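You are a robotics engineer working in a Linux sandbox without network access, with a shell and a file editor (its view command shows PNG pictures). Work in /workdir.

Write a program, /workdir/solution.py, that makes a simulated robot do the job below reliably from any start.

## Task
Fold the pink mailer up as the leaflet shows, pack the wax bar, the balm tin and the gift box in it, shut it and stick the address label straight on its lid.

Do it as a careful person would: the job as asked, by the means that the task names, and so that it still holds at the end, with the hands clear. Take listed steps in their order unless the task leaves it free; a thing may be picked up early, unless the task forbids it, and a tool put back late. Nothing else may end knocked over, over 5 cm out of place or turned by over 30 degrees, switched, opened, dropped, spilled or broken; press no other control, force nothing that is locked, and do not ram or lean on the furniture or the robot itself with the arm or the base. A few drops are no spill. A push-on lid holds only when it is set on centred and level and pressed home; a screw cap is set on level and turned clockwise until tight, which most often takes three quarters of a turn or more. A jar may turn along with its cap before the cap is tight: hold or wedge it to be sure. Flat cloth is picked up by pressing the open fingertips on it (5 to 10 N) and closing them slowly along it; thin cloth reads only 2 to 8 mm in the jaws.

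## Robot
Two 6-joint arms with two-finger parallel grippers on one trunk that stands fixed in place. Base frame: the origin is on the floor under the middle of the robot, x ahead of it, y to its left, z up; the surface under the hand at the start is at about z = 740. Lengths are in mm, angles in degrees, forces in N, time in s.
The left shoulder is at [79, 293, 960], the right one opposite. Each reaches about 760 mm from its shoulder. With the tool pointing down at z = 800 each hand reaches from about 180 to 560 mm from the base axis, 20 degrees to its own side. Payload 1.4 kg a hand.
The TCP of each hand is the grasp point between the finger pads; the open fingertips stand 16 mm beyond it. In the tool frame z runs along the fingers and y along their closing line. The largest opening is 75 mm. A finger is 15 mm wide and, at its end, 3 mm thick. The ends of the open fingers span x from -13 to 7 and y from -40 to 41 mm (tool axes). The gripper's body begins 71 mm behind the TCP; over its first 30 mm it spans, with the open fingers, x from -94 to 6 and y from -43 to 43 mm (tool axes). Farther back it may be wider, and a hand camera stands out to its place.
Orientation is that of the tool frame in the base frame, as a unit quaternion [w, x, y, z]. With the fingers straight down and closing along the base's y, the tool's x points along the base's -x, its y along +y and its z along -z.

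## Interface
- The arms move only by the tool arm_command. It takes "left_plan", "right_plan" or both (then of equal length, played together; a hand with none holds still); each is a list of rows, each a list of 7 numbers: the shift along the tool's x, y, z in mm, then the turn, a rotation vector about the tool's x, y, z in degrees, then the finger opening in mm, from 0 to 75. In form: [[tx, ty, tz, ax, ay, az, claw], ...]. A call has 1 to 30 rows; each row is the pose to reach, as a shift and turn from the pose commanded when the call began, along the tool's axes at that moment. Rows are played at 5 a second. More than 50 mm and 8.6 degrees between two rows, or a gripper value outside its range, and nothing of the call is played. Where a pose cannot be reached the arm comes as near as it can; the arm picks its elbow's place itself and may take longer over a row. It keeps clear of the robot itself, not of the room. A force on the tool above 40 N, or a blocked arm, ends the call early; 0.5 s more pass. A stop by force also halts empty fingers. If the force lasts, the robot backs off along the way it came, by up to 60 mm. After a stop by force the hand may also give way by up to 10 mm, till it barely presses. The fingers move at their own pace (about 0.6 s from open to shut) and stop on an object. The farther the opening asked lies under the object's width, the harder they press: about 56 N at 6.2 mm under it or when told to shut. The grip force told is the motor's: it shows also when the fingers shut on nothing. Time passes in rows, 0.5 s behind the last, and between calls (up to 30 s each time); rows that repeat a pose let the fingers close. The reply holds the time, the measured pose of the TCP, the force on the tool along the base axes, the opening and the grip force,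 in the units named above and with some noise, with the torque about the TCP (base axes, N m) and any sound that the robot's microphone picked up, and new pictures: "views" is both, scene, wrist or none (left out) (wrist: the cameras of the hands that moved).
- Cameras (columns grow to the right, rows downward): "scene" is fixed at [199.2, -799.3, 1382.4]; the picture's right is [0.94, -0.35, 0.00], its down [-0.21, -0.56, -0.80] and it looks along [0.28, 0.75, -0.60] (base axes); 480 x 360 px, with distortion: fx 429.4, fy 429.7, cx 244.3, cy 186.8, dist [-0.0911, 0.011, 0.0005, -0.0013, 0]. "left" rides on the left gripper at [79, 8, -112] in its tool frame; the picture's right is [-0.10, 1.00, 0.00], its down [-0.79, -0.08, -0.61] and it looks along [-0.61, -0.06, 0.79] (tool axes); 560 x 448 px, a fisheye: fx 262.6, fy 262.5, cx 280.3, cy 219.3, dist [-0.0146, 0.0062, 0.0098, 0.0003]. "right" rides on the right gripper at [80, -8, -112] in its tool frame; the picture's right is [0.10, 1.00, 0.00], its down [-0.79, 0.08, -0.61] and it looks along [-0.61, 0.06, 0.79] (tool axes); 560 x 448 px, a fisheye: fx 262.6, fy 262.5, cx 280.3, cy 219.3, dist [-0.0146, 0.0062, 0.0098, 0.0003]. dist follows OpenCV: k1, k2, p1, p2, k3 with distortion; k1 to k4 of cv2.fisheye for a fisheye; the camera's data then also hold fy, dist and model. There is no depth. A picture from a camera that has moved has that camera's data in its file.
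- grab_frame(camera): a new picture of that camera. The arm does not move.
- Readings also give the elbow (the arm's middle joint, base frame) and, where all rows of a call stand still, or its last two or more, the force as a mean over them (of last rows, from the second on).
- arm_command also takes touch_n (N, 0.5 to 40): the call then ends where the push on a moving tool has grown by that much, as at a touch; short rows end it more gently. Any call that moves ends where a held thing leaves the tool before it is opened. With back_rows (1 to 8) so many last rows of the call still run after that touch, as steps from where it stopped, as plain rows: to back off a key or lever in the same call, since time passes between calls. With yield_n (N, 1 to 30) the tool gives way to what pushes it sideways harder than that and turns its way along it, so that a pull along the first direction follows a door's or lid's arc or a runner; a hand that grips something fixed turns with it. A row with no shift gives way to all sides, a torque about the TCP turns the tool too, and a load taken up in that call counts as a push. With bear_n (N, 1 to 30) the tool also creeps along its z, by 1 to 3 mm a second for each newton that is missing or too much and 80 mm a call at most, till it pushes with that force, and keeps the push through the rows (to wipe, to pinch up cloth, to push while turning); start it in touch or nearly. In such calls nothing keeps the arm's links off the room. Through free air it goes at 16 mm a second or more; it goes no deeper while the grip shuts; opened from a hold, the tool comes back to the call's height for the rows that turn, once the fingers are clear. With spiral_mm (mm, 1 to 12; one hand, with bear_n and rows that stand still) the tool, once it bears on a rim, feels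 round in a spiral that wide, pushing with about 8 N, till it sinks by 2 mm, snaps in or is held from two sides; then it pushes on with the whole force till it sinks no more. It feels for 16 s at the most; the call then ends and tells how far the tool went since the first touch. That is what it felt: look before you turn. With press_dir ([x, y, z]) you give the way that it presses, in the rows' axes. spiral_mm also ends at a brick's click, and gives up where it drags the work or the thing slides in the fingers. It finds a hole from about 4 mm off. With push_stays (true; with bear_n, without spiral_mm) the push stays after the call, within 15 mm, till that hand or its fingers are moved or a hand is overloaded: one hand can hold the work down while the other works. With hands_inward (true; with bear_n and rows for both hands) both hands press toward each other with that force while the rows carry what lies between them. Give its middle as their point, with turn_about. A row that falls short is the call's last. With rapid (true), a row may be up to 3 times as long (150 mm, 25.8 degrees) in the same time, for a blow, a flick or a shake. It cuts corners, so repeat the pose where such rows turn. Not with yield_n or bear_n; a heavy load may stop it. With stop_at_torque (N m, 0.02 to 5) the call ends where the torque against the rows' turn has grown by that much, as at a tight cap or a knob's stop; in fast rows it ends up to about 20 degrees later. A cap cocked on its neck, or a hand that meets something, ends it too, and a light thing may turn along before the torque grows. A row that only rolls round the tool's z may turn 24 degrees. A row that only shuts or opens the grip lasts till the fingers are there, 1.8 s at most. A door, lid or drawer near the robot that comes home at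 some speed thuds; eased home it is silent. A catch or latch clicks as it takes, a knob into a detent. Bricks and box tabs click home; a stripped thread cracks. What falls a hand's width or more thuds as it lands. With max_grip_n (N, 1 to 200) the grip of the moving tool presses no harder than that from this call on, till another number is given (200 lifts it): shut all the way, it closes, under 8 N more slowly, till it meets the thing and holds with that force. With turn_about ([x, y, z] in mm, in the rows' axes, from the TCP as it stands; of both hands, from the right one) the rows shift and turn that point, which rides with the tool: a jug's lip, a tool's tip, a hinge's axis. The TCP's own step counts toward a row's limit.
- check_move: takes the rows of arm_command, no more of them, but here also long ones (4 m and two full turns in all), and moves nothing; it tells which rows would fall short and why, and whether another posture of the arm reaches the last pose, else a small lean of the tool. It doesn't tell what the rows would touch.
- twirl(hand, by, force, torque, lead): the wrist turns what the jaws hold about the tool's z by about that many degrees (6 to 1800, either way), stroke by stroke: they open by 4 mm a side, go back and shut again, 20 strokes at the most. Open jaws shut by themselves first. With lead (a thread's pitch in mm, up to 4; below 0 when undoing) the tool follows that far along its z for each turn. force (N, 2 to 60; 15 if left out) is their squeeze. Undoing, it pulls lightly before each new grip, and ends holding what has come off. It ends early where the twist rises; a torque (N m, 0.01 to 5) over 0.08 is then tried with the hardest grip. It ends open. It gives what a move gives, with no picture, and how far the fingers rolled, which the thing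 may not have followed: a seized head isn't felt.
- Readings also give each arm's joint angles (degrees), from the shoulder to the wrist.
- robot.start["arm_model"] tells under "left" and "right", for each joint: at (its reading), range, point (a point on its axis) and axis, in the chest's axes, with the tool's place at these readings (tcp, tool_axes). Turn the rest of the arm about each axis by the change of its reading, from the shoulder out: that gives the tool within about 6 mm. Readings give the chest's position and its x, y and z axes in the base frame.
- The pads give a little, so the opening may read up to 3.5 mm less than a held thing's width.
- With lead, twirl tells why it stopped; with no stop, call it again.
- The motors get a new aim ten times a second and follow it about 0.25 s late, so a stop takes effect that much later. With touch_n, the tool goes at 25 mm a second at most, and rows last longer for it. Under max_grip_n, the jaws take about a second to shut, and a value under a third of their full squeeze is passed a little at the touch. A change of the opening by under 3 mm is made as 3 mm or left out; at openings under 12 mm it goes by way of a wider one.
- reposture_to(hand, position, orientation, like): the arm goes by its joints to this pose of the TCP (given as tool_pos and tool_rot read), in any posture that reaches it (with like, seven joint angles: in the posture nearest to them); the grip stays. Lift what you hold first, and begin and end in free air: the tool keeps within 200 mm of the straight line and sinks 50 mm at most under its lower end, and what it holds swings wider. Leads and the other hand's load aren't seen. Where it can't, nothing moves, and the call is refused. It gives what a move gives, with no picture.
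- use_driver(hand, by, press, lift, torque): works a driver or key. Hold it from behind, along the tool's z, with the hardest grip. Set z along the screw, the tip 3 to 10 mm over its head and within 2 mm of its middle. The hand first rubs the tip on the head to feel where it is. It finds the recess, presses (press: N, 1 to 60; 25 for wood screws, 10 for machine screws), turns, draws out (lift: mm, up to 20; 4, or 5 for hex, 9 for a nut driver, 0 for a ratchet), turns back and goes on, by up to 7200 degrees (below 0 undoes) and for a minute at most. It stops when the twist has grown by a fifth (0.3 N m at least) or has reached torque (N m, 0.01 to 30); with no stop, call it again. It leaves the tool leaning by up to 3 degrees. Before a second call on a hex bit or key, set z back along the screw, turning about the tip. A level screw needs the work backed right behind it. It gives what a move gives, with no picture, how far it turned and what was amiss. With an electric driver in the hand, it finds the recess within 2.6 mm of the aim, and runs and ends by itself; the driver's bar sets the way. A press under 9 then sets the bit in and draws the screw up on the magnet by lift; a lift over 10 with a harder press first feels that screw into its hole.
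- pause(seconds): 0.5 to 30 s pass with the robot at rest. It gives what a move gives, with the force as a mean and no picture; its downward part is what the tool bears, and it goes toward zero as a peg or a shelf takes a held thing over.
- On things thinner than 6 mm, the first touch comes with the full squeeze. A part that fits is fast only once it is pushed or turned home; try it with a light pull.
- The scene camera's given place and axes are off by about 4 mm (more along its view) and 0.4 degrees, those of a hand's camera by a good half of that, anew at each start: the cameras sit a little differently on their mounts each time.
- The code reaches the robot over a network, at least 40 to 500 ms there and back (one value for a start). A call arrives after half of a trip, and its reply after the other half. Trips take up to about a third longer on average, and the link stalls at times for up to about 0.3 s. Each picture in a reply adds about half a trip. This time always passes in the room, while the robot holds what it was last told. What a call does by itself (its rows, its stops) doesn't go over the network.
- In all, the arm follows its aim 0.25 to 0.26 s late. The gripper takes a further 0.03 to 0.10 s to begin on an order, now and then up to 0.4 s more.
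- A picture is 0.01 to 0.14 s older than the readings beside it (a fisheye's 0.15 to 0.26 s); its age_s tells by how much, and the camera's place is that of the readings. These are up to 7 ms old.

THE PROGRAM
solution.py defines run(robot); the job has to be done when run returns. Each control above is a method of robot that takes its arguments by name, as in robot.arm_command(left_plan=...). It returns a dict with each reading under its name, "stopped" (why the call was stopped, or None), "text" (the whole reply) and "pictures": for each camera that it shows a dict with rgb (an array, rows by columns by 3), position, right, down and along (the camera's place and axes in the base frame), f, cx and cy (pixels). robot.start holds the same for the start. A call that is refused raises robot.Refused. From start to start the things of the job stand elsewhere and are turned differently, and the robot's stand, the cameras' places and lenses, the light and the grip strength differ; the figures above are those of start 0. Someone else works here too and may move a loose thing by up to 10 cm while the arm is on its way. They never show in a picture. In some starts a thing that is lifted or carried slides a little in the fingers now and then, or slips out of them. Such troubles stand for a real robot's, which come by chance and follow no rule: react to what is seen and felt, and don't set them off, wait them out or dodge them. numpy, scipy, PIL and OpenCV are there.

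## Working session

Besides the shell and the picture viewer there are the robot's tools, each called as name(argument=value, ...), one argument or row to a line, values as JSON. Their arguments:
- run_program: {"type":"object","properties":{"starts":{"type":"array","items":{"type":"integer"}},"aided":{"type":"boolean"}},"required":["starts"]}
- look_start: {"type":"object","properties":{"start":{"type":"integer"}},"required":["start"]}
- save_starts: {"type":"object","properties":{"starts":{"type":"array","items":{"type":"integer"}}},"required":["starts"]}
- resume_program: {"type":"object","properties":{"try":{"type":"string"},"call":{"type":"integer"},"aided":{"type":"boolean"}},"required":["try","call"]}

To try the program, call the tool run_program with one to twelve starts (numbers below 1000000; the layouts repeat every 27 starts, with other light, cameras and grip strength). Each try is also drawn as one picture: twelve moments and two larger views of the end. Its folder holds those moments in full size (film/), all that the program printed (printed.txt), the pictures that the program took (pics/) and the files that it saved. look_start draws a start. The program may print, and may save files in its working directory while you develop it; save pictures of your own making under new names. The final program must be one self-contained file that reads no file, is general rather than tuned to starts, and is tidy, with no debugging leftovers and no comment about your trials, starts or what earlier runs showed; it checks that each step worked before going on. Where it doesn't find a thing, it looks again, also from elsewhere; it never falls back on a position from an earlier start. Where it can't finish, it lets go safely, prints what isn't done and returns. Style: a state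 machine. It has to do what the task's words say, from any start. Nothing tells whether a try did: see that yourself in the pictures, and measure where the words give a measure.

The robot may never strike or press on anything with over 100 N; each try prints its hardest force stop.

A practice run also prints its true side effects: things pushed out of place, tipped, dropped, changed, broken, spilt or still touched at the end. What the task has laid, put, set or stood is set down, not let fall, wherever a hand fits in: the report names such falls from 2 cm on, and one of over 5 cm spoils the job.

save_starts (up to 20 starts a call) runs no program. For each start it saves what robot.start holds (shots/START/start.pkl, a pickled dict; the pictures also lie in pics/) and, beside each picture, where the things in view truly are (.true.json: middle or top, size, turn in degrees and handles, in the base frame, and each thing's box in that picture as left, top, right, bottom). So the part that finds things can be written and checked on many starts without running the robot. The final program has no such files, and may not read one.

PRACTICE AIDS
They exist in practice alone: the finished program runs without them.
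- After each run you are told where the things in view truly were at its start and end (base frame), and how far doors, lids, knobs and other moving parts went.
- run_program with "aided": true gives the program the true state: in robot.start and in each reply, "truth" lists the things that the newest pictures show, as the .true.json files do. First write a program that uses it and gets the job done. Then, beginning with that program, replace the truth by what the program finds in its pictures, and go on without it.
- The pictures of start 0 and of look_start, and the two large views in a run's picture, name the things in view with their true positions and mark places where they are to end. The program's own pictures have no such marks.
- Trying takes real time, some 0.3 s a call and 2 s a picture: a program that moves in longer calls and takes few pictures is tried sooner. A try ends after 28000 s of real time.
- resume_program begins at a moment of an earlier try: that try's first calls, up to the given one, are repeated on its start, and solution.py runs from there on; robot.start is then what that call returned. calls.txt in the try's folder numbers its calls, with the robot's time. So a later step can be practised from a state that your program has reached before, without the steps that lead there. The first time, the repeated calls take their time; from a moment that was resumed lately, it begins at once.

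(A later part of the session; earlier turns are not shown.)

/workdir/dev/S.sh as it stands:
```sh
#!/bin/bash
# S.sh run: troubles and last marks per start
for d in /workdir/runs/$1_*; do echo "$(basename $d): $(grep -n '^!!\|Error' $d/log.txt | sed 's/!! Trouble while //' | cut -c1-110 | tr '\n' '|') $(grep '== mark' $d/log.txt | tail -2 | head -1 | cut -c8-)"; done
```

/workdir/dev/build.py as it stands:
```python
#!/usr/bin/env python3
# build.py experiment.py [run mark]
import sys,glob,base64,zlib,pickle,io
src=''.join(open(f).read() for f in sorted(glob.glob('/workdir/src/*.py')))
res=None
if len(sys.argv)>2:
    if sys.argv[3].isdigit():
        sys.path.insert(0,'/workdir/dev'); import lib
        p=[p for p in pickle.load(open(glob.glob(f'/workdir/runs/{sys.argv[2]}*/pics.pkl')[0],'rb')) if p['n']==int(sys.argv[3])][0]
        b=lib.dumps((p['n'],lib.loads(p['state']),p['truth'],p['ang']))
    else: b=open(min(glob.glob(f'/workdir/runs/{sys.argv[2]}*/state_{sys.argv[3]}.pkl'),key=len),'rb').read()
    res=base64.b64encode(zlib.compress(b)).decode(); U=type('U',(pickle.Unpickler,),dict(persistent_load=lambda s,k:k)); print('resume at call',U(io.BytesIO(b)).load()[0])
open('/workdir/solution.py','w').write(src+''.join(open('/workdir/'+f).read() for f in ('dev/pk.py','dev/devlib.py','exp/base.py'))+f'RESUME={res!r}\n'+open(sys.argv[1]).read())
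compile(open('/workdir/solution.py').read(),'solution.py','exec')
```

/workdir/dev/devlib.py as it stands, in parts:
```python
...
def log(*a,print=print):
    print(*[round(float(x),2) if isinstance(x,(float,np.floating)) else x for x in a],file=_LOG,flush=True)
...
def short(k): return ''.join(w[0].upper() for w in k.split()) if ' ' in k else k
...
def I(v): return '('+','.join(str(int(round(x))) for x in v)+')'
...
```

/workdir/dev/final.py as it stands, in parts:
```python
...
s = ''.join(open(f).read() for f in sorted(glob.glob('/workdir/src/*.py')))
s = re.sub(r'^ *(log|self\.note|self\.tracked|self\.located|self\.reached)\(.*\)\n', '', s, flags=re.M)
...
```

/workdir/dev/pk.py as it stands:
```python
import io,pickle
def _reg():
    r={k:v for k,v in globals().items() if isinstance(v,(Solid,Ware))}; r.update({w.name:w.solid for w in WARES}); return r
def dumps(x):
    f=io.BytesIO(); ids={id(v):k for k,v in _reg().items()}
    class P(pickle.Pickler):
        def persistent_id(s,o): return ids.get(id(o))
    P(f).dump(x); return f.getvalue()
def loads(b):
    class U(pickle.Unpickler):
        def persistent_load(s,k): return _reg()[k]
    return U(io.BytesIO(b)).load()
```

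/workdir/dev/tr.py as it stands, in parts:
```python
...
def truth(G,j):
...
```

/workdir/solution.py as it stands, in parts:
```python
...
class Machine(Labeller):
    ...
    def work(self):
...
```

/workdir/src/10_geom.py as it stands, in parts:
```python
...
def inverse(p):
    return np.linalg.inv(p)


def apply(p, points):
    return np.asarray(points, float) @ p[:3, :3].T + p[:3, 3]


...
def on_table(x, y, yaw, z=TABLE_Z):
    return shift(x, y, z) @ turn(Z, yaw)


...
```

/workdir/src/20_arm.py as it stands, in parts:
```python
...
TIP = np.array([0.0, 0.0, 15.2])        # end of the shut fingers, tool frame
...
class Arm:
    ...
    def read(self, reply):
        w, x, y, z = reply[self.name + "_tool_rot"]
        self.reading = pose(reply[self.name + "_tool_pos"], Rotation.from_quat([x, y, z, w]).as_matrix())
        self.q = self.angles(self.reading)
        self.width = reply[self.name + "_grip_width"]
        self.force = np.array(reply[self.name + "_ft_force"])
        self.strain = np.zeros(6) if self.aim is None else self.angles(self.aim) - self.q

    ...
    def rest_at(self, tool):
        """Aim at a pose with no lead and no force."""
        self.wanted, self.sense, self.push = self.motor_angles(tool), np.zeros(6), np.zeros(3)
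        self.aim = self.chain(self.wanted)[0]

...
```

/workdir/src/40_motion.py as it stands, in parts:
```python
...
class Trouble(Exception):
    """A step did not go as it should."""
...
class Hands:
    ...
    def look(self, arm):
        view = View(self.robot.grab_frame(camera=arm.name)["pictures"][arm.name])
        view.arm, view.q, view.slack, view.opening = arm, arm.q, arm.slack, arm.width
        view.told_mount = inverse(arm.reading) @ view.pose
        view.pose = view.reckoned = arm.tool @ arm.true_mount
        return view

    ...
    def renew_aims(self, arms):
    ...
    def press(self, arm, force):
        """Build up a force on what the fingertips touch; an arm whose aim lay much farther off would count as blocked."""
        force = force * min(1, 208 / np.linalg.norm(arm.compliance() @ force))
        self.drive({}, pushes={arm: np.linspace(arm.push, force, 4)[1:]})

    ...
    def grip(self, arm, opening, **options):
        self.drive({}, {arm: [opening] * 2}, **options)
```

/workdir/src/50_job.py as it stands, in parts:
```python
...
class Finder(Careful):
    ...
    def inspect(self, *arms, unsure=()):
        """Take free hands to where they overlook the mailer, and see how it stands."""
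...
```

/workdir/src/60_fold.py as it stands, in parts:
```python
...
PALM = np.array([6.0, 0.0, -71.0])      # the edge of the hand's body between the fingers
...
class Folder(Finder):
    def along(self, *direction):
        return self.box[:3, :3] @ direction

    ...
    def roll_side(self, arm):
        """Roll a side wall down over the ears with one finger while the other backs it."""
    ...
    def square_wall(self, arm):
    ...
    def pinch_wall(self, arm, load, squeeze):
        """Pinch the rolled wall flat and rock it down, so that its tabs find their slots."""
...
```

View /workdir/runs/141_start1005/film.png

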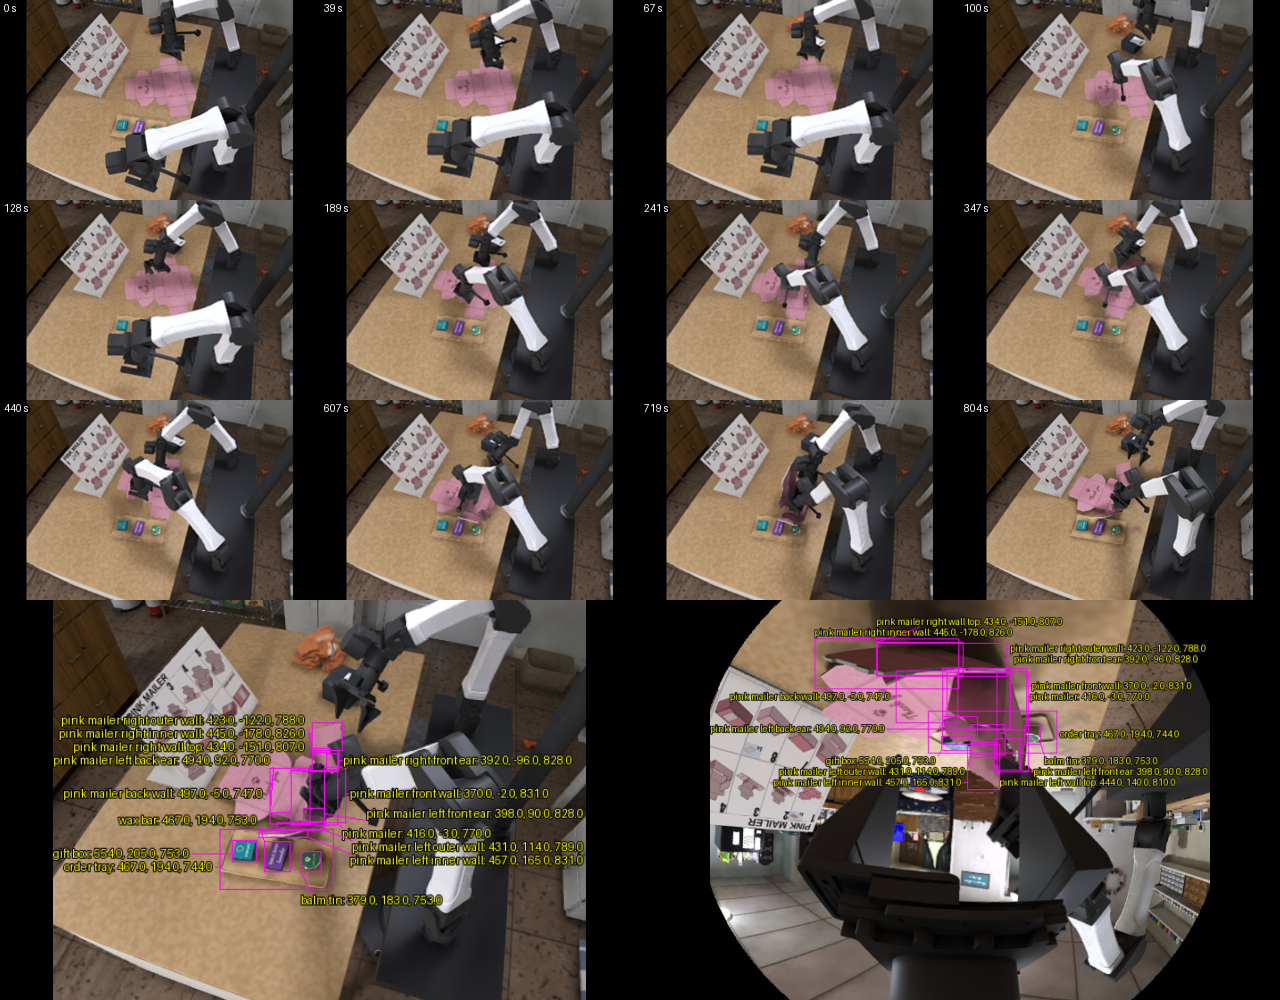

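```bash
cd /workdir && cp solution.py bak/final_141.py && cat > exp/x.py <<'EOF'
def experiment(j):
    if getattr(j,'state',None):
        first=getattr(j,j.state); j.__class__=type('J',(Job,),dict(finding_the_mailer=lambda s:first))
    j.__class__=type('J',(j.__class__,),dict(packing=lambda s:None))
    j.work()
EOF
python3 dev/build.py exp/x.py; cat dev/L.sh
```

```text
#!/bin/bash
d=/workdir/runs/$1; [ -d $d ] || d=$(ls -d /workdir/runs/$1* | head -1)
sed -n "$2,$3p" $d/log.txt | sed -E 's/\.0([], ])/\1/g; s/  +/ /g; s/, /,/g' | cut -c1-${4:-170}
```

run_program(
  starts=[1002,1005],
  aided=true,
)

```text
start 1002: the program ran to its end; ended at 789 s after 373 calls; force stops 1, the hardest at 42 N; side effects: none; picture: runs/142_start1002/film.png
truly, at the start (base frame, mm): pink mailer middle [412.0, -94.0, 741.0], turned -110.0 degrees; wax bar middle [451.0, 249.0, 753.0], turned -87.0 degrees; pink mailer inside top [416.0, -95.0, 743.0], turned -110.0 degrees; balm tin middle [363.0, 240.0, 753.0], turned -76.0 degrees; gift box middle [538.0, 258.0, 753.0], turned -80.0 degrees; address label middle [419.0, -426.0, 815.0], turned -83.0 degrees; label feeder middle [457.0, -422.0, 777.0], turned -83.0 degrees; pink mailer right inner wall middle [345.0, -279.0, 741.0], turned to 0.0 degrees (shut 90.0, open 0.0); pink mailer right wall top middle [357.0, -246.0, 741.0], turned to 0.0 degrees (shut 90.0, open 0.0); orange t-shirt middle [611.0, -619.0, 770.0], its own corners (two of the hem, then the upper outer ends) [[623.0, -651.0, 749.0], [629.0, -625.0, 741.0], [698.0, -561.0, 741.0], [512.0, -646.0, 742.0]], the middle of its top edge [595.0, -576.0, 742.0], 22% lying open; order tray middle [451.0, 249.0, 744.0], turned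 -84.0 degrees; pink mailer right outer wall middle [369.0, -212.0, 741.0], turned to -0.0 degrees (shut 90.0, open 0.0); pink mailer right back ear middle [455.0, -232.0, 741.0], turned to 0.0 degrees (shut 90.0, open 0.0); pink mailer right lid wing middle [542.0, -253.0, 741.0], turned to 0.0 degrees (shut 90.0, open 0.0); pink mailer right front ear middle [290.0, -172.0, 741.0], turned to -0.0 degrees (shut 90.0, open 0.0)
truly, at the end (base frame, mm): pink mailer middle [418.0, -8.0, 741.0], turned -90.0 degrees; wax bar middle [451.0, 249.0, 753.0], turned -87.0 degrees; balm tin middle [363.0, 240.0, 753.0], turned -76.0 degrees; gift box middle [538.0, 258.0, 753.0], turned -80.0 degrees; address label middle [419.0, -426.0, 815.0], turned -83.0 degrees; pink mailer left wall top middle [419.0, 82.0, 806.0], turned to 91.7 degrees (shut 90.0, open 0.0); pink mailer left front ear middle [387.0, 82.0, 773.0], turned to 89.5 degrees (shut 90.0, open 0.0); pink mailer left inner wall middle [419.0, 78.0, 774.0], turned to 87.7 degrees (shut 90.0, open 0.0); pink mailer left outer wall middle [419.0, 85.0, 774.0], turned to 89.6 degrees (shut 90.0, open 0.0); pink mailer right wall top middle [418.0, -99.0, 806.0], turned to 90.9 degrees (shut 90.0, open 0.0); pink mailer right front ear middle [386.0, -98.0, 773.0], turned to 89.5 degrees (shut 90.0, open 0.0); pink mailer right outer wall middle [418.0, -102.0, 774.0], turned to 89.6 degrees (shut 90.0, open 0.0); pink mailer right inner wall middle [418.0, -95.0, 774.0], turned to 88.5 degrees (shut 90.0, open 0.0); pink mailer left lid wing middle [502.0, 97.0, 855.0], turned to 0.3 degrees (shut 90.0, open 0.0); pink mailer front wall middle [361.0, -8.0, 774.0], turned to 89.2 degrees (shut 90.0, open 0.0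); pink mailer right back ear middle [449.0, -99.0, 773.0], turned to 89.5 degrees (shut 90.0, open 0.0)
truly, parts that move: pink mailer right inner wall turns from 90 (shut) to 0 (open) degrees: 0 at the start, 0 to 108.2 on the way, 88.5 at the end; pink mailer right wall top turns from 90 (shut) to 0 (open) degrees: 0 at the start, 0 to 98.3 on the way, 90.9 at the end; pink mailer right outer wall turns from 90 (shut) to 0 (open) degrees: -0 at the start, -0 to 95.7 on the way, 89.6 at the end; pink mailer right back ear turns from 90 (shut) to 0 (open) degrees: 0 at the start, 0 to 144.6 on the way, 89.5 at the end; pink mailer right lid wing turns from 90 (shut) to 0 (open) degrees: 0 at the start, 0 to 0.2 on the way, 0.2 at the end; pink mailer right front ear turns from 90 (shut) to 0 (open) degrees: -0 at the start, -27.5 to 141.7 on the way, 89.5 at the end; pink mailer front wall turns from 90 (shut) to 0 (open) degrees: 0 at the start, 0 to 146.5 on the way, 89.2 at the end; pink mailer back wall turns from 90 (shut) to 0 (open) degrees: -0 at the start, -0.1 to 89.1 on the way, 89.1 at the end

start 1005: the program ran to its end; ended at 826 s after 363 calls; force stops 0; side effects: none; picture: runs/142_start1005/film.png
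truly, at the start (base frame, mm): pink mailer middle [373.0, -148.0, 741.0], turned -65.0 degrees; wax bar middle [467.0, 194.0, 753.0], turned -86.0 degrees; pink mailer inside top [377.0, -147.0, 743.0], turned -65.0 degrees; balm tin middle [379.0, 183.0, 753.0], turned -75.0 degrees; gift box middle [554.0, 205.0, 753.0], turned -79.0 degrees; address label middle [425.0, -460.0, 815.0], turned -108.0 degrees; pink mailer front wall middle [293.0, -186.0, 741.0], turned to 0.0 degrees (shut 90.0, open 0.0); pink mailer right front ear middle [342.0, -290.0, 741.0], turned to -0.0 degrees (shut 90.0, open 0.0); pink mailer right outer wall middle [426.0, -263.0, 741.0], turned to -0.0 degrees (shut 90.0, open 0.0); pink mailer back wall middle [454.0, -111.0, 741.0], turned to -0.0 degrees (shut 90.0, open 0.0); pink mailer right wall top middle [441.0, -295.0, 741.0], turned to 0.0 degrees (shut 90.0, open 0.0); pink mailer left front ear middle [245.0, -81.0, 741.0], turned to -0.0 degrees (shut 90.0, open 0.0); pink mailer right back ear middle [501.0, -216.0, 741.0], turned to 0.0 degrees (shut 90.0, open 0.0); pink mailer left outer wall middle [320.0, -34.0, 741.0], turned to -0.0 degrees (shut 90.0, open 0.0); pink mailer right inner wall middle [456.0, -327.0, 741.0], turned to 0.0 degrees (shut 90.0, open 0.0); pink mailer left back ear middle [404.0, -7.0, 741.0], turned to 0.0 degrees (shut 90.0, open 0.0)
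truly, at the end (base frame, mm): pink mailer middle [412.0, -8.0, 741.0], turned -87.0 degrees; wax bar middle [467.0, 194.0, 753.0], turned -86.0 degrees; balm tin middle [379.0, 183.0, 753.0], turned -75.0 degrees; gift box middle [554.0, 205.0, 753.0], turned -79.0 degrees; address label middle [425.0, -460.0, 815.0], turned -108.0 degrees; pink mailer left wall top middle [408.0, 82.0, 807.0], turned to 86.0 degrees (shut 90.0, open 0.0); pink mailer left front ear middle [376.0, 81.0, 773.0], turned to 89.5 degrees (shut 90.0, open 0.0); pink mailer left inner wall middle [408.0, 78.0, 775.0], turned to 93.4 degrees (shut 90.0, open 0.0); pink mailer left outer wall middle [407.0, 86.0, 774.0], turned to 89.6 degrees (shut 90.0, open 0.0); pink mailer right wall top middle [416.0, -98.0, 806.0], turned to 90.7 degrees (shut 90.0, open 0.0); pink mailer right front ear middle [384.0, -99.0, 773.0], turned to 89.5 degrees (shut 90.0, open 0.0); pink mailer right inner wall middle [416.0, -94.0, 774.0], turned to 88.6 degrees (shut 90.0, open 0.0); pink mailer right outer wall middle [416.0, -101.0, 774.0], turned to 89.6 degrees (shut 90.0, open 0.0); pink mailer left lid wing middle [492.0, 102.0, 854.0], turned to 0.9 degrees (shut 90.0, open 0.0); pink mailer front wall middle [355.0, -11.0, 774.0], turned to 89.2 degrees (shut 90.0, open 0.0); pink mailer right back ear middle [448.0, -96.0, 773.0], turned to 89.5 degrees (shut 90.0, open 0.0)
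truly, parts that move: pink mailer front wall turns from 90 (shut) to 0 (open) degrees: 0 at the start, 0 to 149 on the way, 89.2 at the end; pink mailer right front ear turns from 90 (shut) to 0 (open) degrees: -0 at the start, -35.4 to 136.7 on the way, 89.5 at the end; pink mailer right outer wall turns from 90 (shut) to 0 (open) degrees: -0 at the start, -0 to 94.3 on the way, 89.6 at the end; pink mailer back wall turns from 90 (shut) to 0 (open) degrees: -0 at the start, -0.1 to 89.2 on the way, 89.1 at the end; pink mailer right wall top turns from 90 (shut) to 0 (open) degrees: 0 at the start, 0 to 98.1 on the way, 90.7 at the end; pink mailer left front ear turns from 90 (shut) to 0 (open) degrees: -0 at the start, -35.4 to 148.8 on the way, 89.5 at the end; pink mailer right back ear turns from 90 (shut) to 0 (open) degrees: 0 at the start, 0 to 137.9 on the way, 89.5 at the end; pink mailer left outer wall turns from 90 (shut) to 0 (open) degrees: -0 at the start, -0 to 95 on the way, 89.6 at the end
```

```bash
cd /workdir && dev/S.sh 142; dev/L.sh 142_start1005 1 45 210
```

```text
142_start1002:   None 373 t 789.0
142_start1005: 32:raising the front wall: the front stands at 49 degrees.|  None 363 t 825.6
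blank [ 394. -148. 740.] 30 0.83
calibrated 18 1.37 [ 374.3 -148.4 740. ] 25.13 [1.6 0.2 0. 0. 0. 0. ]
stand [ 750.3 -148.4] 0 0.66
== mark finding_the_other_things 46 t 72.3
 at wax (231,269,4) 0.97 1.0
 at balm (148,296,4) 0.88 1.0
 at gift (315,242,4) 0.99 1.0
 at label (-81,-304,75) 0 0.99
== mark placing_the_blank 50 t 84.2
[54] seen (374,-148,25) [0.3 0.5 0.1] sh1.00 
 place [ 450. -114. 0. -36. 6.]
[58] ('steer',[3.5,1.2,-7],[2.3,2.9,-7]) [437,-115,741] 6 0 | l (139,129,3) (-3,4,-2) F(-5,1,8) w0 r (27,-119,2) (4,9,-3) F(-2,-1,6) w0
[59] ('steer',[3.8,1.1,-7],[2.1,1.9,-6.2]) [437,-115,742] 6 0 | l (139,130,3) (-4,5,-2) F(-4,2,7) w0 r (27,-119,3) (3,9,-2) F(0,1,3) w0
[60] ('steer',[4.2,0.9,-7],[2,0.9,-5.7]) [438,-115,741] 5 0 | l (141,129,4) (-2,4,-1) F(-4,2,8) w0 r (27,-120,3) (3,9,-2) F(0,1,1) w0
[61] ('steer',[4.3,0.7,-7],[1.9,-0,-5.2]) [439,-116,742] 5 0 | l (172,120,6) (30,-5,1) F(1,0,-1) w0 r (27,-120,4) (3,8,-1) F(1,2,2) w0
[61] dragged |
[67] seen (437,-118,5) [-3.4 -0.4 -0.3] sh1.00 
[70] seen (437,-118,5) [-3.1 -0.9 -0.3] sh1.00 
 place [ 450. -114. 0. 4. 6.]
== mark raising_the_front_wall 70 t 128.8
[75] seen (436,-118,5) [-4.4 -0.4 -0.3] sh1.00 
[80] ('toe',-4.9,-10.2,-2.5) [440,-116,741] 5 0 | l (50,19,6) (-2,-2,-2) F(7,-4,15) w60 r (-82,-63,2) (9,-8,4) F(-7,-1,0) w60
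[82] under [443,-113,741] 7 0 front=7.3 | l (51,23,6) (-1,2,-2) F(6,-3,17) w60 r (-89,-48,19) (5,-2,2) F(-8,2,0) w60
[83] over [448,-113,741] 10 0 front=60.2 | l (54,26,7) (2,5,-1) F(1,-3,16) w60 r (-59,-51,52) (2,-2,3) F(-6,0,1) w30
[84] ('front',90,1.0) [449,-113,741] 10 0 front=81.5 | r (-38,-49,50) (9,0,5) F(-5,1,0) w21
[85] ('front',110,np.float64(1.0)) front=85.2 | r (-34,-50,41) (-4,-1,-1) F(-6,1,3) w21
[86] ('front',127,np.float64(1.0)) front=86.3 | r (-32,-53,28) (-15,-4,-7) F(-6,1,3) w21
[89] ('front',146,np.float64(2.1)) front=83.8 | r (-31,-61,5) (-26,-12,-19) F(-6,1,5) w21
[89] peak |
[95] seen (448,-114,10) [-1.6 -1.2 -0.3] sh1.00 front=49/49

!! Trouble while raising the front wall: the front stands at 49 degrees.
[98] seen (452,-112,10) [ 2.9 -0.2 -0.1] sh1.00 
== mark raising_the_front_wall+ 98 t 190.4
[101] over front=94.2 | r (-47,-56,61) (14,-7,7) F(-4,0,0) w30
[102] ('front',90,1.0) front=113.5 | r (-31,-54,56) (17,-5,7) F(-5,-1,1) w21
[103] ('front',110,np.float64(1.0)) front=127.7 | r (-19,-54,49) (11,-5,3) F(-4,-2,2) w21
[104] ('front',127,np.float64(1.0)) front=136.5 LFE=-3 RFE=-3 | r (-13,-54,43) (4,-5,3) F(-4,-1,6) w21
[105] ('front',146,np.float64(1.0)) front=143.4 LFE=-18 RFE=-18 | r (-9,-53,37) (-4,-4,9) F(-4,-3,10) w21
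[107] peak front=147.3 LFE=-28 RFE=-28 | r (-8,-55,34) (-3,-5,5) F(-5,0,12) w21
[113] seen (452,-113,11) [ 2.4 -0.4 0.1] sh1.00 front=87/88 LFE=-14/-15 RFE=-15/-15
[118] seen (452,-113,11) [ 1.8 -0.3 0.2] sh1.00 
== mark folding_the_right_ears 118 t 233.3
 place [ 420. -130. 0. -20. 18.]
[122] carried [419,-129,742] -1 0 front=87.2 LFE=-15 RFE=-15 | l (-24,152,175) (1,2,0) F(-2,0,-1) w74 r (-62,-29,44) (-3,1,-1) F(0,-2,4) w2
```

```bash
cd /workdir && for d in runs/13[38]_* runs/140_* runs/142_*; do grep -A1 "] peak" $d/log.txt | grep -o "seen.* front=[0-9/]*" | sed 's/.*front=//' | tr '\n' ',' ; echo -n " "; done; echo; n=$(grep -n "mark standing" runs/142_start1002/log.txt | head -1 | cut -d: -f1); dev/L.sh 142_start1002 $((n-2)) $((n+45)) 200; awk '$4=="grab_frame" && $1>255 {printf "%s@%d ", $1,$2}' runs/141_start1002/calls.txt
```

```text
85/84, 86/86, 85/84, 81/79, 85/85, 86/85, 87/86, 84/83,  85/84, 86/84, 85/83, 76/78, 86/87, 86/85, 86/85, 87/87, 85/84, 83/82, 87/86, 83/79, 87/86, 85/85, 85/84, 88/86,  87/86, 87/86, 86/85, 83/81, 86/86, 84/83, 83/82, 87/86, 85/83, 49/49,87/88, 
[253] ('heaved',88) [397,-11,741] -1 0 back=86.8 | l (20,91,31) (-10,3,-3) F(-1,1,8) w2 r (-26,-152,175) (0,0,0) F(0,0,0) w75
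[255] seen (398,-12,-1) [ 0.7 -1.1 -0.2] sh0.98 back=87/87 RBE=85 RO=40
== mark standing_the_walls_upright 255 t 571.7
[258] gripped RFE=90 RBE=82 RO=39 | r (-40,-90,44) (-1,0,0) F(-1,-1,3) w2
[259] ('heaved',89) front=90 | r (-27,-89,36) (-1,1,0) F(-1,0,3) w2
[265] seen (398,-12,-1) [ 0. -1.5 -0.3] sh0.99 front=84/86
[269] shut [398,-11,741] -1 0 front=86 RBE=90 RO=34 | r (17,-88,8) (2,2,2) F(1,2,7) w2
[270] firm [398,-11,742] -1 0 | r (16,-86,8) (1,4,2) F(0,0,14) w2
[276] seen (398,-11,-1) [ 0.3 -0.5 0.3] sh0.99 LBE=88 RBE=85/90 RO=34/34
== mark leaning_the_lid_back 276 t 614.8
[278] bent [404,-8,741] -4 0 lid=-50 RFE=86 RBE=87 RO=27 | l (126,46,114) (-1,1,-3) F(-3,2,4) w0
[280] leaning [404,-8,742] -4 0 lid=-27 | l (56,44,151) (0,-1,0) F(2,-1,1) w0
[283] seen (403,-9,-4) [-0.3 -1.2 0.1] sh0.99 lid=-28 RFE=100/86 RO=27/27
== mark rolling_the_left_wall 283 t 635.0
[287] upright LO=90 LT=8 LI=6 | l (29,90,118) (-2,0,-1) F(-1,3,1) w12
[288] rolled [404,-8,741] -4 0 back=87.2 LT=99 LI=40 | l (30,75,35) (-2,-2,0) F(0,0,2) w42
[290] squared LI=54 | l (31,71,16) (-3,-5,-4) F(3,-3,23) w37
[298] pinched LT=76 LI=95 | l (30,80,14) (-4,-9,-6) F(1,-2,28) w16
[300] 4 | l (34,83,22) (0,-6,2) F(-1,-2,14) w19
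[306] pinched LT=74 LI=98 | l (30,81,15) (-4,-8,-5) F(0,-2,27) w15
[308] 4 | l (34,82,22) (0,-7,2) F(-1,-3,14) w18
[314] pinched LT=72 LI=102 | l (31,81,15) (-3,-8,-5) F(0,-1,28) w14
[316] 10 | l (34,85,22) (0,-4,2) F(1,-2,14) w17
[322] pinched | l (31,82,16) (-3,-7,-4) F(-1,-4,28) w13
[324] 6 | l (34,84,22) (0,-5,2) F(-2,-4,16) w16
[330] pinched LI=107 | l (31,84,15) (-3,-5,-5) F(0,-4,26) w9
 ! 331 heard: click,click
 ! 331 stopped in row 1 (left hand): the force on the tool passed its limit at 42 N (the readings are from after the stop); the commanded pose is now the measured one
 ! 335 left hand out of reach,approached as far as the arm can: row 1 (row 1: the arm can't take that pose from this posture; short by 0 mm and 6 degrees)
[337] 4 front=87.7 LT=92 LI=87 RO=24 | l (33,84,19) (-1,-3,-1) F(1,-3,20) w18
[346] seen (404,-9,-4) [-0.2 -1.8 -0.1] sh0.97 LO=90/90 LT=90/93 LI=90/88 RFE=87
== mark rolling_the_right_wall 346 t 733.7
[350] upright [404,-8,742] -4 0 back=87.7 RBE=90 RT=7 RI=6 | l (29,88,35) (-1,-2,-1) F(-1,0,11) w9 r (30,-89,121) (-1,1,1) F(-1,-2,1) w10
[351] rolled [404,-8,741] -4 0 front=88.3 RFE=89 RO=89 RT=98 RI=41 | r (30,-76,37) (-1,2,2) F(-1,0,3) w44
[353] squared RI=53 | r (31,-74,17) (-3,2,-3) F(0,1,26) w38
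[361] pinched [404,-7,741] -4 0 front=87.1 back=87.1 RT=72 RI=108 | r (32,-87,19) (-2,2,-1) F(2,0,29) w9
 ! 362 heard: click,click
[363] 4 front=88.9 back=88.3 RT=91 RI=88 | r (35,-83,23) (1,6,3) F(0,1,11) w15
 place [420. -10. 0. 18. 18.]
[367] carried [417,-9,742] 0 1 front=90 | l (27,91,36) (-2,1,1) F(-2,1,4) w9 r (26,-88,38) (-4,-3,0) F(-1,1,6) w9
== mark <lambda> 373 t 789.0
== mark None 373 t 789.0
== mark end 373 t 789.0
real 1039.86 cpu 74.32 pics 83
256@568 264@588 265@588 267@594 268@594 277@615 278@615 288@637 289@637 295@656 296@657 324@711 325@711 420@847 421@847 514@980 515@980 530@1027 531@1027 548@1068 549@1068 
```

```bash
cd /workdir && cat > exp/x.py <<'EOF'
def experiment(j):
    r=j.robot
    for a in j.arms: a.read(r.start)
    for a in j.arms: j.look(a)
    m=r.truth['pink mailer']; log(m['centre'],m['yaw']+90,{short(k):round(v,1) for k,v in r.ang.items()})
    j.box=j.gauge@on_table(*m['centre'][:2],m['yaw']+90)
    for a in j.arms: a.rest_at(a.tool)
    j.renew_aims(j.arms); j.press(j.left,-8*Z)
    j.inspect(j.right,unsure=['right outer'])
    j.__class__=type('J',(Job,),dict(finding_the_mailer=lambda s:s.rolling_the_right_wall,packing=lambda s:None,TRIES=1))
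    j.work()
EOF
python3 dev/build.py exp/x.py 142_start1002 rolling_the_right_wall
```

```text
resume at call 346
```

resume_program(
  try="141_start1002",
  call=325,
  aided=true,
)

```text
start 1002: the program ran to its end; ended at 839 s after 90 calls; force stops 0; side effects: none; picture: runs/143_start1002/film.png
truly, at the start (base frame, mm): pink mailer middle [412.0, -94.0, 741.0], turned -110.0 degrees; wax bar middle [451.0, 249.0, 753.0], turned -87.0 degrees; pink mailer inside top [416.0, -95.0, 743.0], turned -110.0 degrees; balm tin middle [363.0, 240.0, 753.0], turned -76.0 degrees; gift box middle [538.0, 258.0, 753.0], turned -80.0 degrees; address label middle [419.0, -426.0, 815.0], turned -83.0 degrees; label feeder middle [457.0, -422.0, 777.0], turned -83.0 degrees; pink mailer right inner wall middle [345.0, -279.0, 741.0], turned to 0.0 degrees (shut 90.0, open 0.0); pink mailer right wall top middle [357.0, -246.0, 741.0], turned to 0.0 degrees (shut 90.0, open 0.0); orange t-shirt middle [611.0, -619.0, 770.0], its own corners (two of the hem, then the upper outer ends) [[623.0, -651.0, 749.0], [629.0, -625.0, 741.0], [698.0, -561.0, 741.0], [512.0, -646.0, 742.0]], the middle of its top edge [595.0, -576.0, 742.0], 22% lying open; order tray middle [451.0, 249.0, 744.0], turned -84.0 degrees; pink mailer right outer wall middle [369.0, -212.0, 741.0], turned to -0.0 degrees (shut 90.0, open 0.0); pink mailer right back ear middle [455.0, -232.0, 741.0], turned to 0.0 degrees (shut 90.0, open 0.0); pink mailer right lid wing middle [542.0, -253.0, 741.0], turned to 0.0 degrees (shut 90.0, open 0.0); pink mailer right front ear middle [290.0, -172.0, 741.0], turned to -0.0 degrees (shut 90.0, open 0.0)
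truly, at the end (base frame, mm): pink mailer middle [419.0, -9.0, 741.0], turned -90.0 degrees; wax bar middle [451.0, 249.0, 753.0], turned -87.0 degrees; balm tin middle [363.0, 240.0, 753.0], turned -76.0 degrees; gift box middle [538.0, 258.0, 753.0], turned -80.0 degrees; address label middle [419.0, -426.0, 815.0], turned -83.0 degrees; pink mailer left wall top middle [419.0, 82.0, 806.0], turned to 91.6 degrees (shut 90.0, open 0.0); pink mailer left front ear middle [387.0, 81.0, 773.0], turned to 89.5 degrees (shut 90.0, open 0.0); pink mailer left inner wall middle [419.0, 78.0, 774.0], turned to 87.8 degrees (shut 90.0, open 0.0); pink mailer left outer wall middle [419.0, 85.0, 774.0], turned to 89.6 degrees (shut 90.0, open 0.0); pink mailer right wall top middle [419.0, -99.0, 806.0], turned to 90.8 degrees (shut 90.0, open 0.0); pink mailer right front ear middle [387.0, -99.0, 773.0], turned to 89.5 degrees (shut 90.0, open 0.0); pink mailer right inner wall middle [419.0, -95.0, 774.0], turned to 88.6 degrees (shut 90.0, open 0.0); pink mailer right outer wall middle [419.0, -102.0, 774.0], turned to 89.6 degrees (shut 90.0, open 0.0); pink mailer left lid wing middle [501.0, 97.0, 856.0], turned to 0.3 degrees (shut 90.0, open 0.0); pink mailer front wall middle [362.0, -9.0, 774.0], turned to 89.2 degrees (shut 90.0, open 0.0); pink mailer right back ear middle [450.0, -99.0, 773.0], turned to 89.5 degrees (shut 90.0, open 0.0)
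truly, parts that move: pink mailer right inner wall turns from 90 (shut) to 0 (open) degrees: 0 at the start, 0 to 111.3 on the way, 88.6 at the end; pink mailer right wall top turns from 90 (shut) to 0 (open) degrees: 0 at the start, 0 to 99.4 on the way, 90.8 at the end; pink mailer right outer wall turns from 90 (shut) to 0 (open) degrees: -0 at the start, -0 to 95.3 on the way, 89.6 at the end; pink mailer right back ear turns from 90 (shut) to 0 (open) degrees: 0 at the start, 0 to 143.1 on the way, 89.5 at the end; pink mailer right lid wing turns from 90 (shut) to 0 (open) degrees: 0 at the start, 0 to 0 on the way, 0 at the end; pink mailer right front ear turns from 90 (shut) to 0 (open) degrees: -0 at the start, -27.9 to 142.8 on the way, 89.5 at the end; pink mailer front wall turns from 90 (shut) to 0 (open) degrees: 0 at the start, 0 to 147.1 on the way, 89.2 at the end; pink mailer back wall turns from 90 (shut) to 0 (open) degrees: -0 at the start, -0 to 89.1 on the way, 89.1 at the end
```

```bash
cd /workdir && dev/L.sh 143 1 32 260
```

```text
[409,-12,742] -5 {'RI': 1.1,'RT': 1,'RO': 30,'RBE': 79.8,'RW': 0.2,'RFE': 82.5,'front': 87.8,'back': 88,'LFE': 89.5,'LO': 89.6,'LI': 88,'LT': 92.4,'LBE': 89.5,'LW': 0.3,'lid': -26.6,'tuck': -0.0}
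[353] seen (409,-12,-5) [ 0.2 -0.8 -0.3] sh0.97 front=88/88 back=89/88 lid=-28/-27 LFE=90/90 LBE=90/90 LO=90/90 LT=90/92 LI=90/88 RFE=85 RBE=82 RO=30
== mark rolling_the_right_wall 353 t 714.6
[357] upright [408,-11,742] -5 0 front=87.7 back=87.7 LFE=90 LBE=90 LO=90 LT=92 LI=88 RBE=90 RT=8 RI=7 | l (31,88,36) (-1,0,0) F(-1,1,10) w9 r (31,-88,120) (0,1,1) F(-1,-2,1) w11
[358] rolled [408,-11,741] -5 0 RFE=90 RO=90 RT=99 RI=38 | r (31,-74,37) (0,3,2) F(-1,0,3) w41
[360] squared RI=51 | r (32,-74,18) (-2,2,-2) F(2,0,25) w39
[368] pinched [409,-10,741] -5 0 front=86.5 back=86.5 RT=71 RI=109 | r (32,-88,19) (-2,1,-1) F(2,-1,29) w8
[370] 4 front=87.1 | r (35,-84,25) (1,5,5) F(2,0,10) w15
[376] pinched | r (33,-87,20) (-1,2,0) F(0,0,27) w9
[378] 4 | r (36,-83,26) (2,6,6) F(0,1,15) w16
[384] pinched | r (33,-87,20) (-1,2,0) F(-1,0,30) w9
[386] 10 | r (36,-82,26) (2,7,6) F(-1,2,15) w16
[392] pinched | r (33,-87,21) (-1,2,1) F(-1,1,28) w9
[394] 6 | r (36,-83,26) (2,6,6) F(-1,1,14) w16
[400] pinched front=86.5 | r (33,-88,21) (-1,1,1) F(-1,1,29) w9
[402] 14 | r (37,-84,26) (3,5,6) F(0,2,14) w15
[408] pinched [409,-9,741] -5 0 | r (33,-87,21) (-1,2,1) F(-1,1,28) w8
[410] 4 | r (36,-83,26) (2,6,6) F(-2,1,15) w15
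[416] pinched front=87.1 | r (34,-87,21) (0,2,1) F(-1,-1,28) w10
[418] 4 | r (35,-82,26) (1,7,6) F(0,2,14) w16
[424] pinched RT=73 RI=107 | l (31,90,36) (-1,1,0) F(1,0,8) w9 r (33,-86,20) (-1,3,0) F(-1,-1,28) w9
 ! 425 heard: click,click
[426] 10 front=88.9 back=88.3 RT=91 RI=88 | r (35,-82,23) (1,7,3) F(2,1,14) w16
 place [420. -10. 0. 18. 18.]
[430] carried [416,-7,742] 0 1 front=89.4 | l (28,91,36) (-3,2,0) F(-1,0,4) w9 r (28,-87,37) (-4,-2,0) F(-2,0,7) w9
== mark <lambda> 436 t 839.1
== mark None 436 t 839.1
== mark end 436 t 839.1
real 220.62 cpu 4.47 pics 4
```

```bash
cd /workdir && cat > exp/x.py <<'EOF'
def experiment(j):
    r=j.robot
    for a in j.arms: a.read(r.start)
    for a in j.arms: j.look(a)
    m=r.truth['pink mailer']
    j.box=j.gauge@on_table(*m['centre'][:2],m['yaw']+90)
    for a in j.arms: a.rest_at(a.tool)
    j.renew_aims(j.arms); j.press(j.left,-8*Z)
    j.inspect(j.right,unsure=['right outer'])
    a=j.right
    def n(t):
        B=inverse(j.box); log(f'[{r.n}]',t,*[f'{r.ang[k]:.1f}' for k in('front','back','right outer','right top','right inner','right front ear','right back ear')],I(apply(B@a.tool,TIP)),I(apply(B@a.tool,PALM)),I(B[:3,:3]@a.force),a.width,j.clicks)
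        if j.clicks: raise Trouble('done')
    j.clicks=0
    j.roll_side(a); j.square_wall(a); n('sq')
    j.press(a,-4*Z); j.grip(a,0,max_grip_n=45); n('grip')
    j.press(a,-16*Z); n(16)
    j.press(a,-26*Z); n(26)
    j.grip(a,16); n('open')
    j.press(a,-18*Z); n(18)
    for y in (4,-4,-8,0): j.press(a,j.along(0,y,-27)); n(('y',y))
    for f in (8,27,4,27,1,10,27): j.press(a,-f*Z); n(f)
    j.grip(a,26); n('open')
    for f in (8,27,4,27): j.press(a,-f*Z); n(f)
EOF
python3 dev/build.py exp/x.py 142_start1002 rolling_the_right_wall; grep -n -i "tab\|slot" src/30_mailer.py; sed -n 1,45p src/30_mailer.py
```

```text
resume at call 346
3:# Its frame lies on the table under the middle of its floor: x runs from the
20:    table = {
40:            table[f"{name} {part}"] = (parent, (0, side * outline[0][1]), side * X,
43:            for name, (parent, point, axis, outline) in table.items()}
104:                     [([panel[3] for panel in PANELS.values()], 1)], TABLE_Z, range(-180, 180, 3))

# ---------------------------------------------------------------- the mailer
# Its frame lies on the table under the middle of its floor: x runs from the
# front wall to the lid, y to the left. Outlines are those of the flat blank.

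CARD = 3.0
HALF_DEPTH, HALF_WIDTH, WALL = 56.5, 93.3, 65.0
LID_DEPTH, LID_HALF_WIDTH, WING = 109.1, 81.8, 55.7
EAR, EAR_AT, SIDE_FLAP = 51.7, 90.0, 133.9
SIDES = {1: "left", -1: "right"}


def _panels():
    """name -> (parent, point on the crease, crease axis, outline)."""
    def whole(half):
        return half + [(x, -y) for x, y in half[::-1]]

    rim = HALF_DEPTH + WALL
    lip = rim + LID_DEPTH
    table = {
        "floor": (None, (0, 0), Z, whole([(-HALF_DEPTH, HALF_WIDTH), (HALF_DEPTH, HALF_WIDTH)])),
        "front": ("floor", (-HALF_DEPTH, 0), Y,
                  whole([(-111, 2.5), (-114, 8), (-rim, 10.5), (-rim, EAR_AT), (-HALF_DEPTH, EAR_AT)])),
        "back": ("floor", (HALF_DEPTH, 0), -Y, whole([(HALF_DEPTH, EAR_AT), (rim, EAR_AT)])),
        "lid": ("back", (rim, 0), -Y, whole([(rim, LID_HALF_WIDTH), (lip, LID_HALF_WIDTH)])),
        "tuck": ("lid", (lip, 0), -Y, whole([(lip, 77.4), (270, 77.1), (279, 74.3), (286, 67), (289, 58)])),
    }
    ear = [(58.8, EAR_AT), (59.1, 137.9), (62.6, 141.7), (102.9, 141.7), (117.1, 117), (119.3, EAR_AT)]
    wing = [(123.6, LID_HALF_WIDTH), (124.8, 89), (128.8, 100), (137.3, 112.3), (150.3, 124.6),
            (169.8, 137.5), (204.1, 137.5), (223.7, LID_HALF_WIDTH)]
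    for side, name in SIDES.items():
        for part, parent, outline in [
            ("front ear", "front", [(-x, y) for x, y in ear[::-1]]),
            ("back ear", "back", ear),
            ("wing", "lid", wing),
            ("outer", "floor", [(-57.8, HALF_WIDTH), (-57.8, 158.3), (57.8, 158.3), (57.8, HALF_WIDTH)]),
            ("top", name + " outer", [(-54, 158.3), (-53.8, 165.2), (53.8, 165.2), (54, 158.3)]),
            ("inner", name + " top", [(-53.8, 165.2), (-50.9, 227.2), (50.9, 227.2), (53.8, 165.2)]),
        ]:
            table[f"{name} {part}"] = (parent, (0, side * outline[0][1]), side * X,
                                       [(x, side * y) for x, y in outline][::side])
    return {name: (parent, np.r_[point, CARD / 2], axis, np.array([(x, y, CARD / 2) for x, y in outline]))
            for name, (parent, point, axis, outline) in table.items()}
```

resume_program(
  try="141_start1002",
  call=325,
  aided=true,
)

```text
start 1002: the program ran to its end; ended at 748 s after 21 calls; force stops 0; side effects: order box right side is still touched; order box right inner is still touched; order box left side is still touched; order box left inner is still touched; order box right roll is still touched; picture: runs/144_start1002/film.png
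truly, at the start (base frame, mm): pink mailer middle [412.0, -94.0, 741.0], turned -110.0 degrees; wax bar middle [451.0, 249.0, 753.0], turned -87.0 degrees; pink mailer inside top [416.0, -95.0, 743.0], turned -110.0 degrees; balm tin middle [363.0, 240.0, 753.0], turned -76.0 degrees; gift box middle [538.0, 258.0, 753.0], turned -80.0 degrees; address label middle [419.0, -426.0, 815.0], turned -83.0 degrees; label feeder middle [457.0, -422.0, 777.0], turned -83.0 degrees; pink mailer right inner wall middle [345.0, -279.0, 741.0], turned to 0.0 degrees (shut 90.0, open 0.0); pink mailer right wall top middle [357.0, -246.0, 741.0], turned to 0.0 degrees (shut 90.0, open 0.0); orange t-shirt middle [611.0, -619.0, 770.0], its own corners (two of the hem, then the upper outer ends) [[623.0, -651.0, 749.0], [629.0, -625.0, 741.0], [698.0, -561.0, 741.0], [512.0, -646.0, 742.0]], the middle of its top edge [595.0, -576.0, 742.0], 22% lying open; order tray middle [451.0, 249.0, 744.0], turned -84.0 degrees; pink mailer right outer wall middle [369.0, -212.0, 741.0], turned to -0.0 degrees (shut 90.0, open 0.0); pink mailer right back ear middle [455.0, -232.0, 741.0], turned to 0.0 degrees (shut 90.0, open 0.0); pink mailer right lid wing middle [542.0, -253.0, 741.0], turned to 0.0 degrees (shut 90.0, open 0.0); pink mailer right front ear middle [290.0, -172.0, 741.0], turned to -0.0 degrees (shut 90.0, open 0.0)
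truly, at the end (base frame, mm): pink mailer middle [409.0, -10.0, 741.0], turned -95.0 degrees; wax bar middle [451.0, 249.0, 753.0], turned -87.0 degrees; balm tin middle [363.0, 240.0, 753.0], turned -76.0 degrees; gift box middle [538.0, 258.0, 753.0], turned -80.0 degrees; address label middle [419.0, -426.0, 815.0], turned -83.0 degrees; pink mailer right back ear middle [432.0, -103.0, 773.0], turned to 89.5 degrees (shut 90.0, open 0.0); pink mailer right outer wall middle [400.0, -103.0, 774.0], turned to 89.7 degrees (shut 90.0, open 0.0); pink mailer right inner wall middle [400.0, -97.0, 775.0], turned to 98.3 degrees (shut 90.0, open 0.0); pink mailer left inner wall middle [417.0, 76.0, 774.0], turned to 88.0 degrees (shut 90.0, open 0.0); pink mailer left outer wall middle [417.0, 83.0, 774.0], turned to 89.9 degrees (shut 90.0, open 0.0); pink mailer left wall top middle [417.0, 79.0, 806.0], turned to 92.5 degrees (shut 90.0, open 0.0); pink mailer right wall top middle [400.0, -100.0, 807.0], turned to 82.1 degrees (shut 90.0, open 0.0); pink mailer right front ear middle [368.0, -97.0, 773.0], turned to 89.5 degrees (shut 90.0, open 0.0); pink mailer left front ear middle [385.0, 82.0, 773.0], turned to 89.6 degrees (shut 90.0, open 0.0); pink mailer left lid wing middle [501.0, 88.0, 856.0], turned to 0.3 degrees (shut 90.0, open 0.0); pink mailer back wall middle [465.0, -16.0, 774.0], turned to 88.9 degrees (shut 90.0, open 0.0)
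truly, parts that move: pink mailer right inner wall turns from 90 (shut) to 0 (open) degrees: 0 at the start, 0 to 99.6 on the way, 98.3 at the end; pink mailer right wall top turns from 90 (shut) to 0 (open) degrees: 0 at the start, 0 to 98.4 on the way, 82.1 at the end; pink mailer right outer wall turns from 90 (shut) to 0 (open) degrees: -0 at the start, -0 to 89.8 on the way, 89.7 at the end; pink mailer right back ear turns from 90 (shut) to 0 (open) degrees: 0 at the start, 0 to 90 on the way, 89.5 at the end; pink mailer right lid wing turns from 90 (shut) to 0 (open) degrees: 0 at the start, 0 to 0 on the way, 0 at the end; pink mailer right front ear turns from 90 (shut) to 0 (open) degrees: -0 at the start, -0 to 89.5 on the way, 89.5 at the end; pink mailer left back ear turns from 90 (shut) to 0 (open) degrees: 89.5 at the start, 89.5 to 89.6 on the way, 89.5 at the end; pink mailer left inner wall turns from 90 (shut) to 0 (open) degrees: 88 at the start, 88 to 88 on the way, 88 at the end
```

```bash
cd /workdir && dev/L.sh 144 2 32 200
```

```text
[357] upright [409,-11,742] -5 0 front=87.7 back=87.7 LFE=90 LBE=90 LO=90 LT=92 LI=88 RBE=90 RT=8 RI=7 | l (31,88,36) (-1,-1,0) F(0,0,10) w9 r (30,-88,120) (-1,1,0) F(-1,-2,0) w11
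[358] rolled [408,-11,741] -5 0 RFE=89 RO=89 RT=98 RI=41 | r (31,-76,36) (0,2,1) F(0,0,1) w41
[360] squared RI=53 | r (31,-75,17) (-3,1,-3) F(1,2,25) w38
 ! 362 stopped in row 8 (right hand): the held thing left the tool; the commanded pose is now the measured one
[365] sq 87.1 87.1 89.6 80 99.3 89.5 89.5 (34,-90,23) (-36,-91,74) (0,2,-1) 12 0
 ! 366 heard: click,click
[367] grip 88.9 88.9 89.7 82.1 98.3 89.5 89.5 (34,-89,23) (-36,-91,74) (-1,2,9) 8.7 2
 File "solution.py",line 2857,in experiment
 j.press(a,-4*Z); j.grip(a,0,max_grip_n=45); n('grip')
 File "solution.py",line 2854,in n
 if j.clicks: raise Trouble('done')
<run_path>.Trouble: done

!! CRASH
== mark end 367 t 748.5
real 63.72 cpu 3.66 pics 4
```

```bash
cd /workdir && head -2 runs/143_start1002/calls.txt; sed -n '20,25p' runs/143_start1002/calls.txt; tail -1 runs/143_start1002/calls.txt; cat > exp/x.py <<'EOF'
def experiment(j):
    r=j.robot; a=j.right
    class Mock:
        def __getattr__(s,n): return (lambda **k:r.start) if n in('arm_command','reposture_to') else getattr(r,n)
    j.robot=Mock(); j.roll_side(a); j.square_wall(a); j.pinch_wall(a,4,45); j.robot=r
    def n(t):
        B=inverse(j.box); log(f'[{r.n}]',t,*[f'{r.ang[k]:.1f}' for k in('front','back','right outer','right top','right inner')],I(apply(B@a.tool,TIP)),I(apply(B@a.tool,PALM)),I(B[:3,:3]@a.force),a.width,j.clicks)
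        if j.clicks: raise Trouble('done')
    j.clicks=0; n('start')
    j.grip(a,16); n('open'); j.look(a); j.look(j.left)
    j.press(a,-18*Z); n(18)
    for f in (8,27,4,27,1,10,27): j.press(a,-f*Z); n(f)
    for y in (4,-4,-8,0): j.press(a,j.along(0,y,-27)); n(('y',y))
    j.grip(a,26); n('open')
    for f in (8,27,4,27,31): j.press(a,-f*Z); n(f)
EOF
python3 dev/build.py exp/x.py 143_start1002 rolling_the_right_wall
```

```text
1 1.5 s reposture_to
2 3.0 s reposture_to
20 31.8 s arm_command
21 31.9 s grab_frame
22 33.9 s arm_command
23 38.5 s arm_command
24 38.5 s grab_frame
25 41.9 s arm_command
415 839.1 s arm_command
resume at call 353
```

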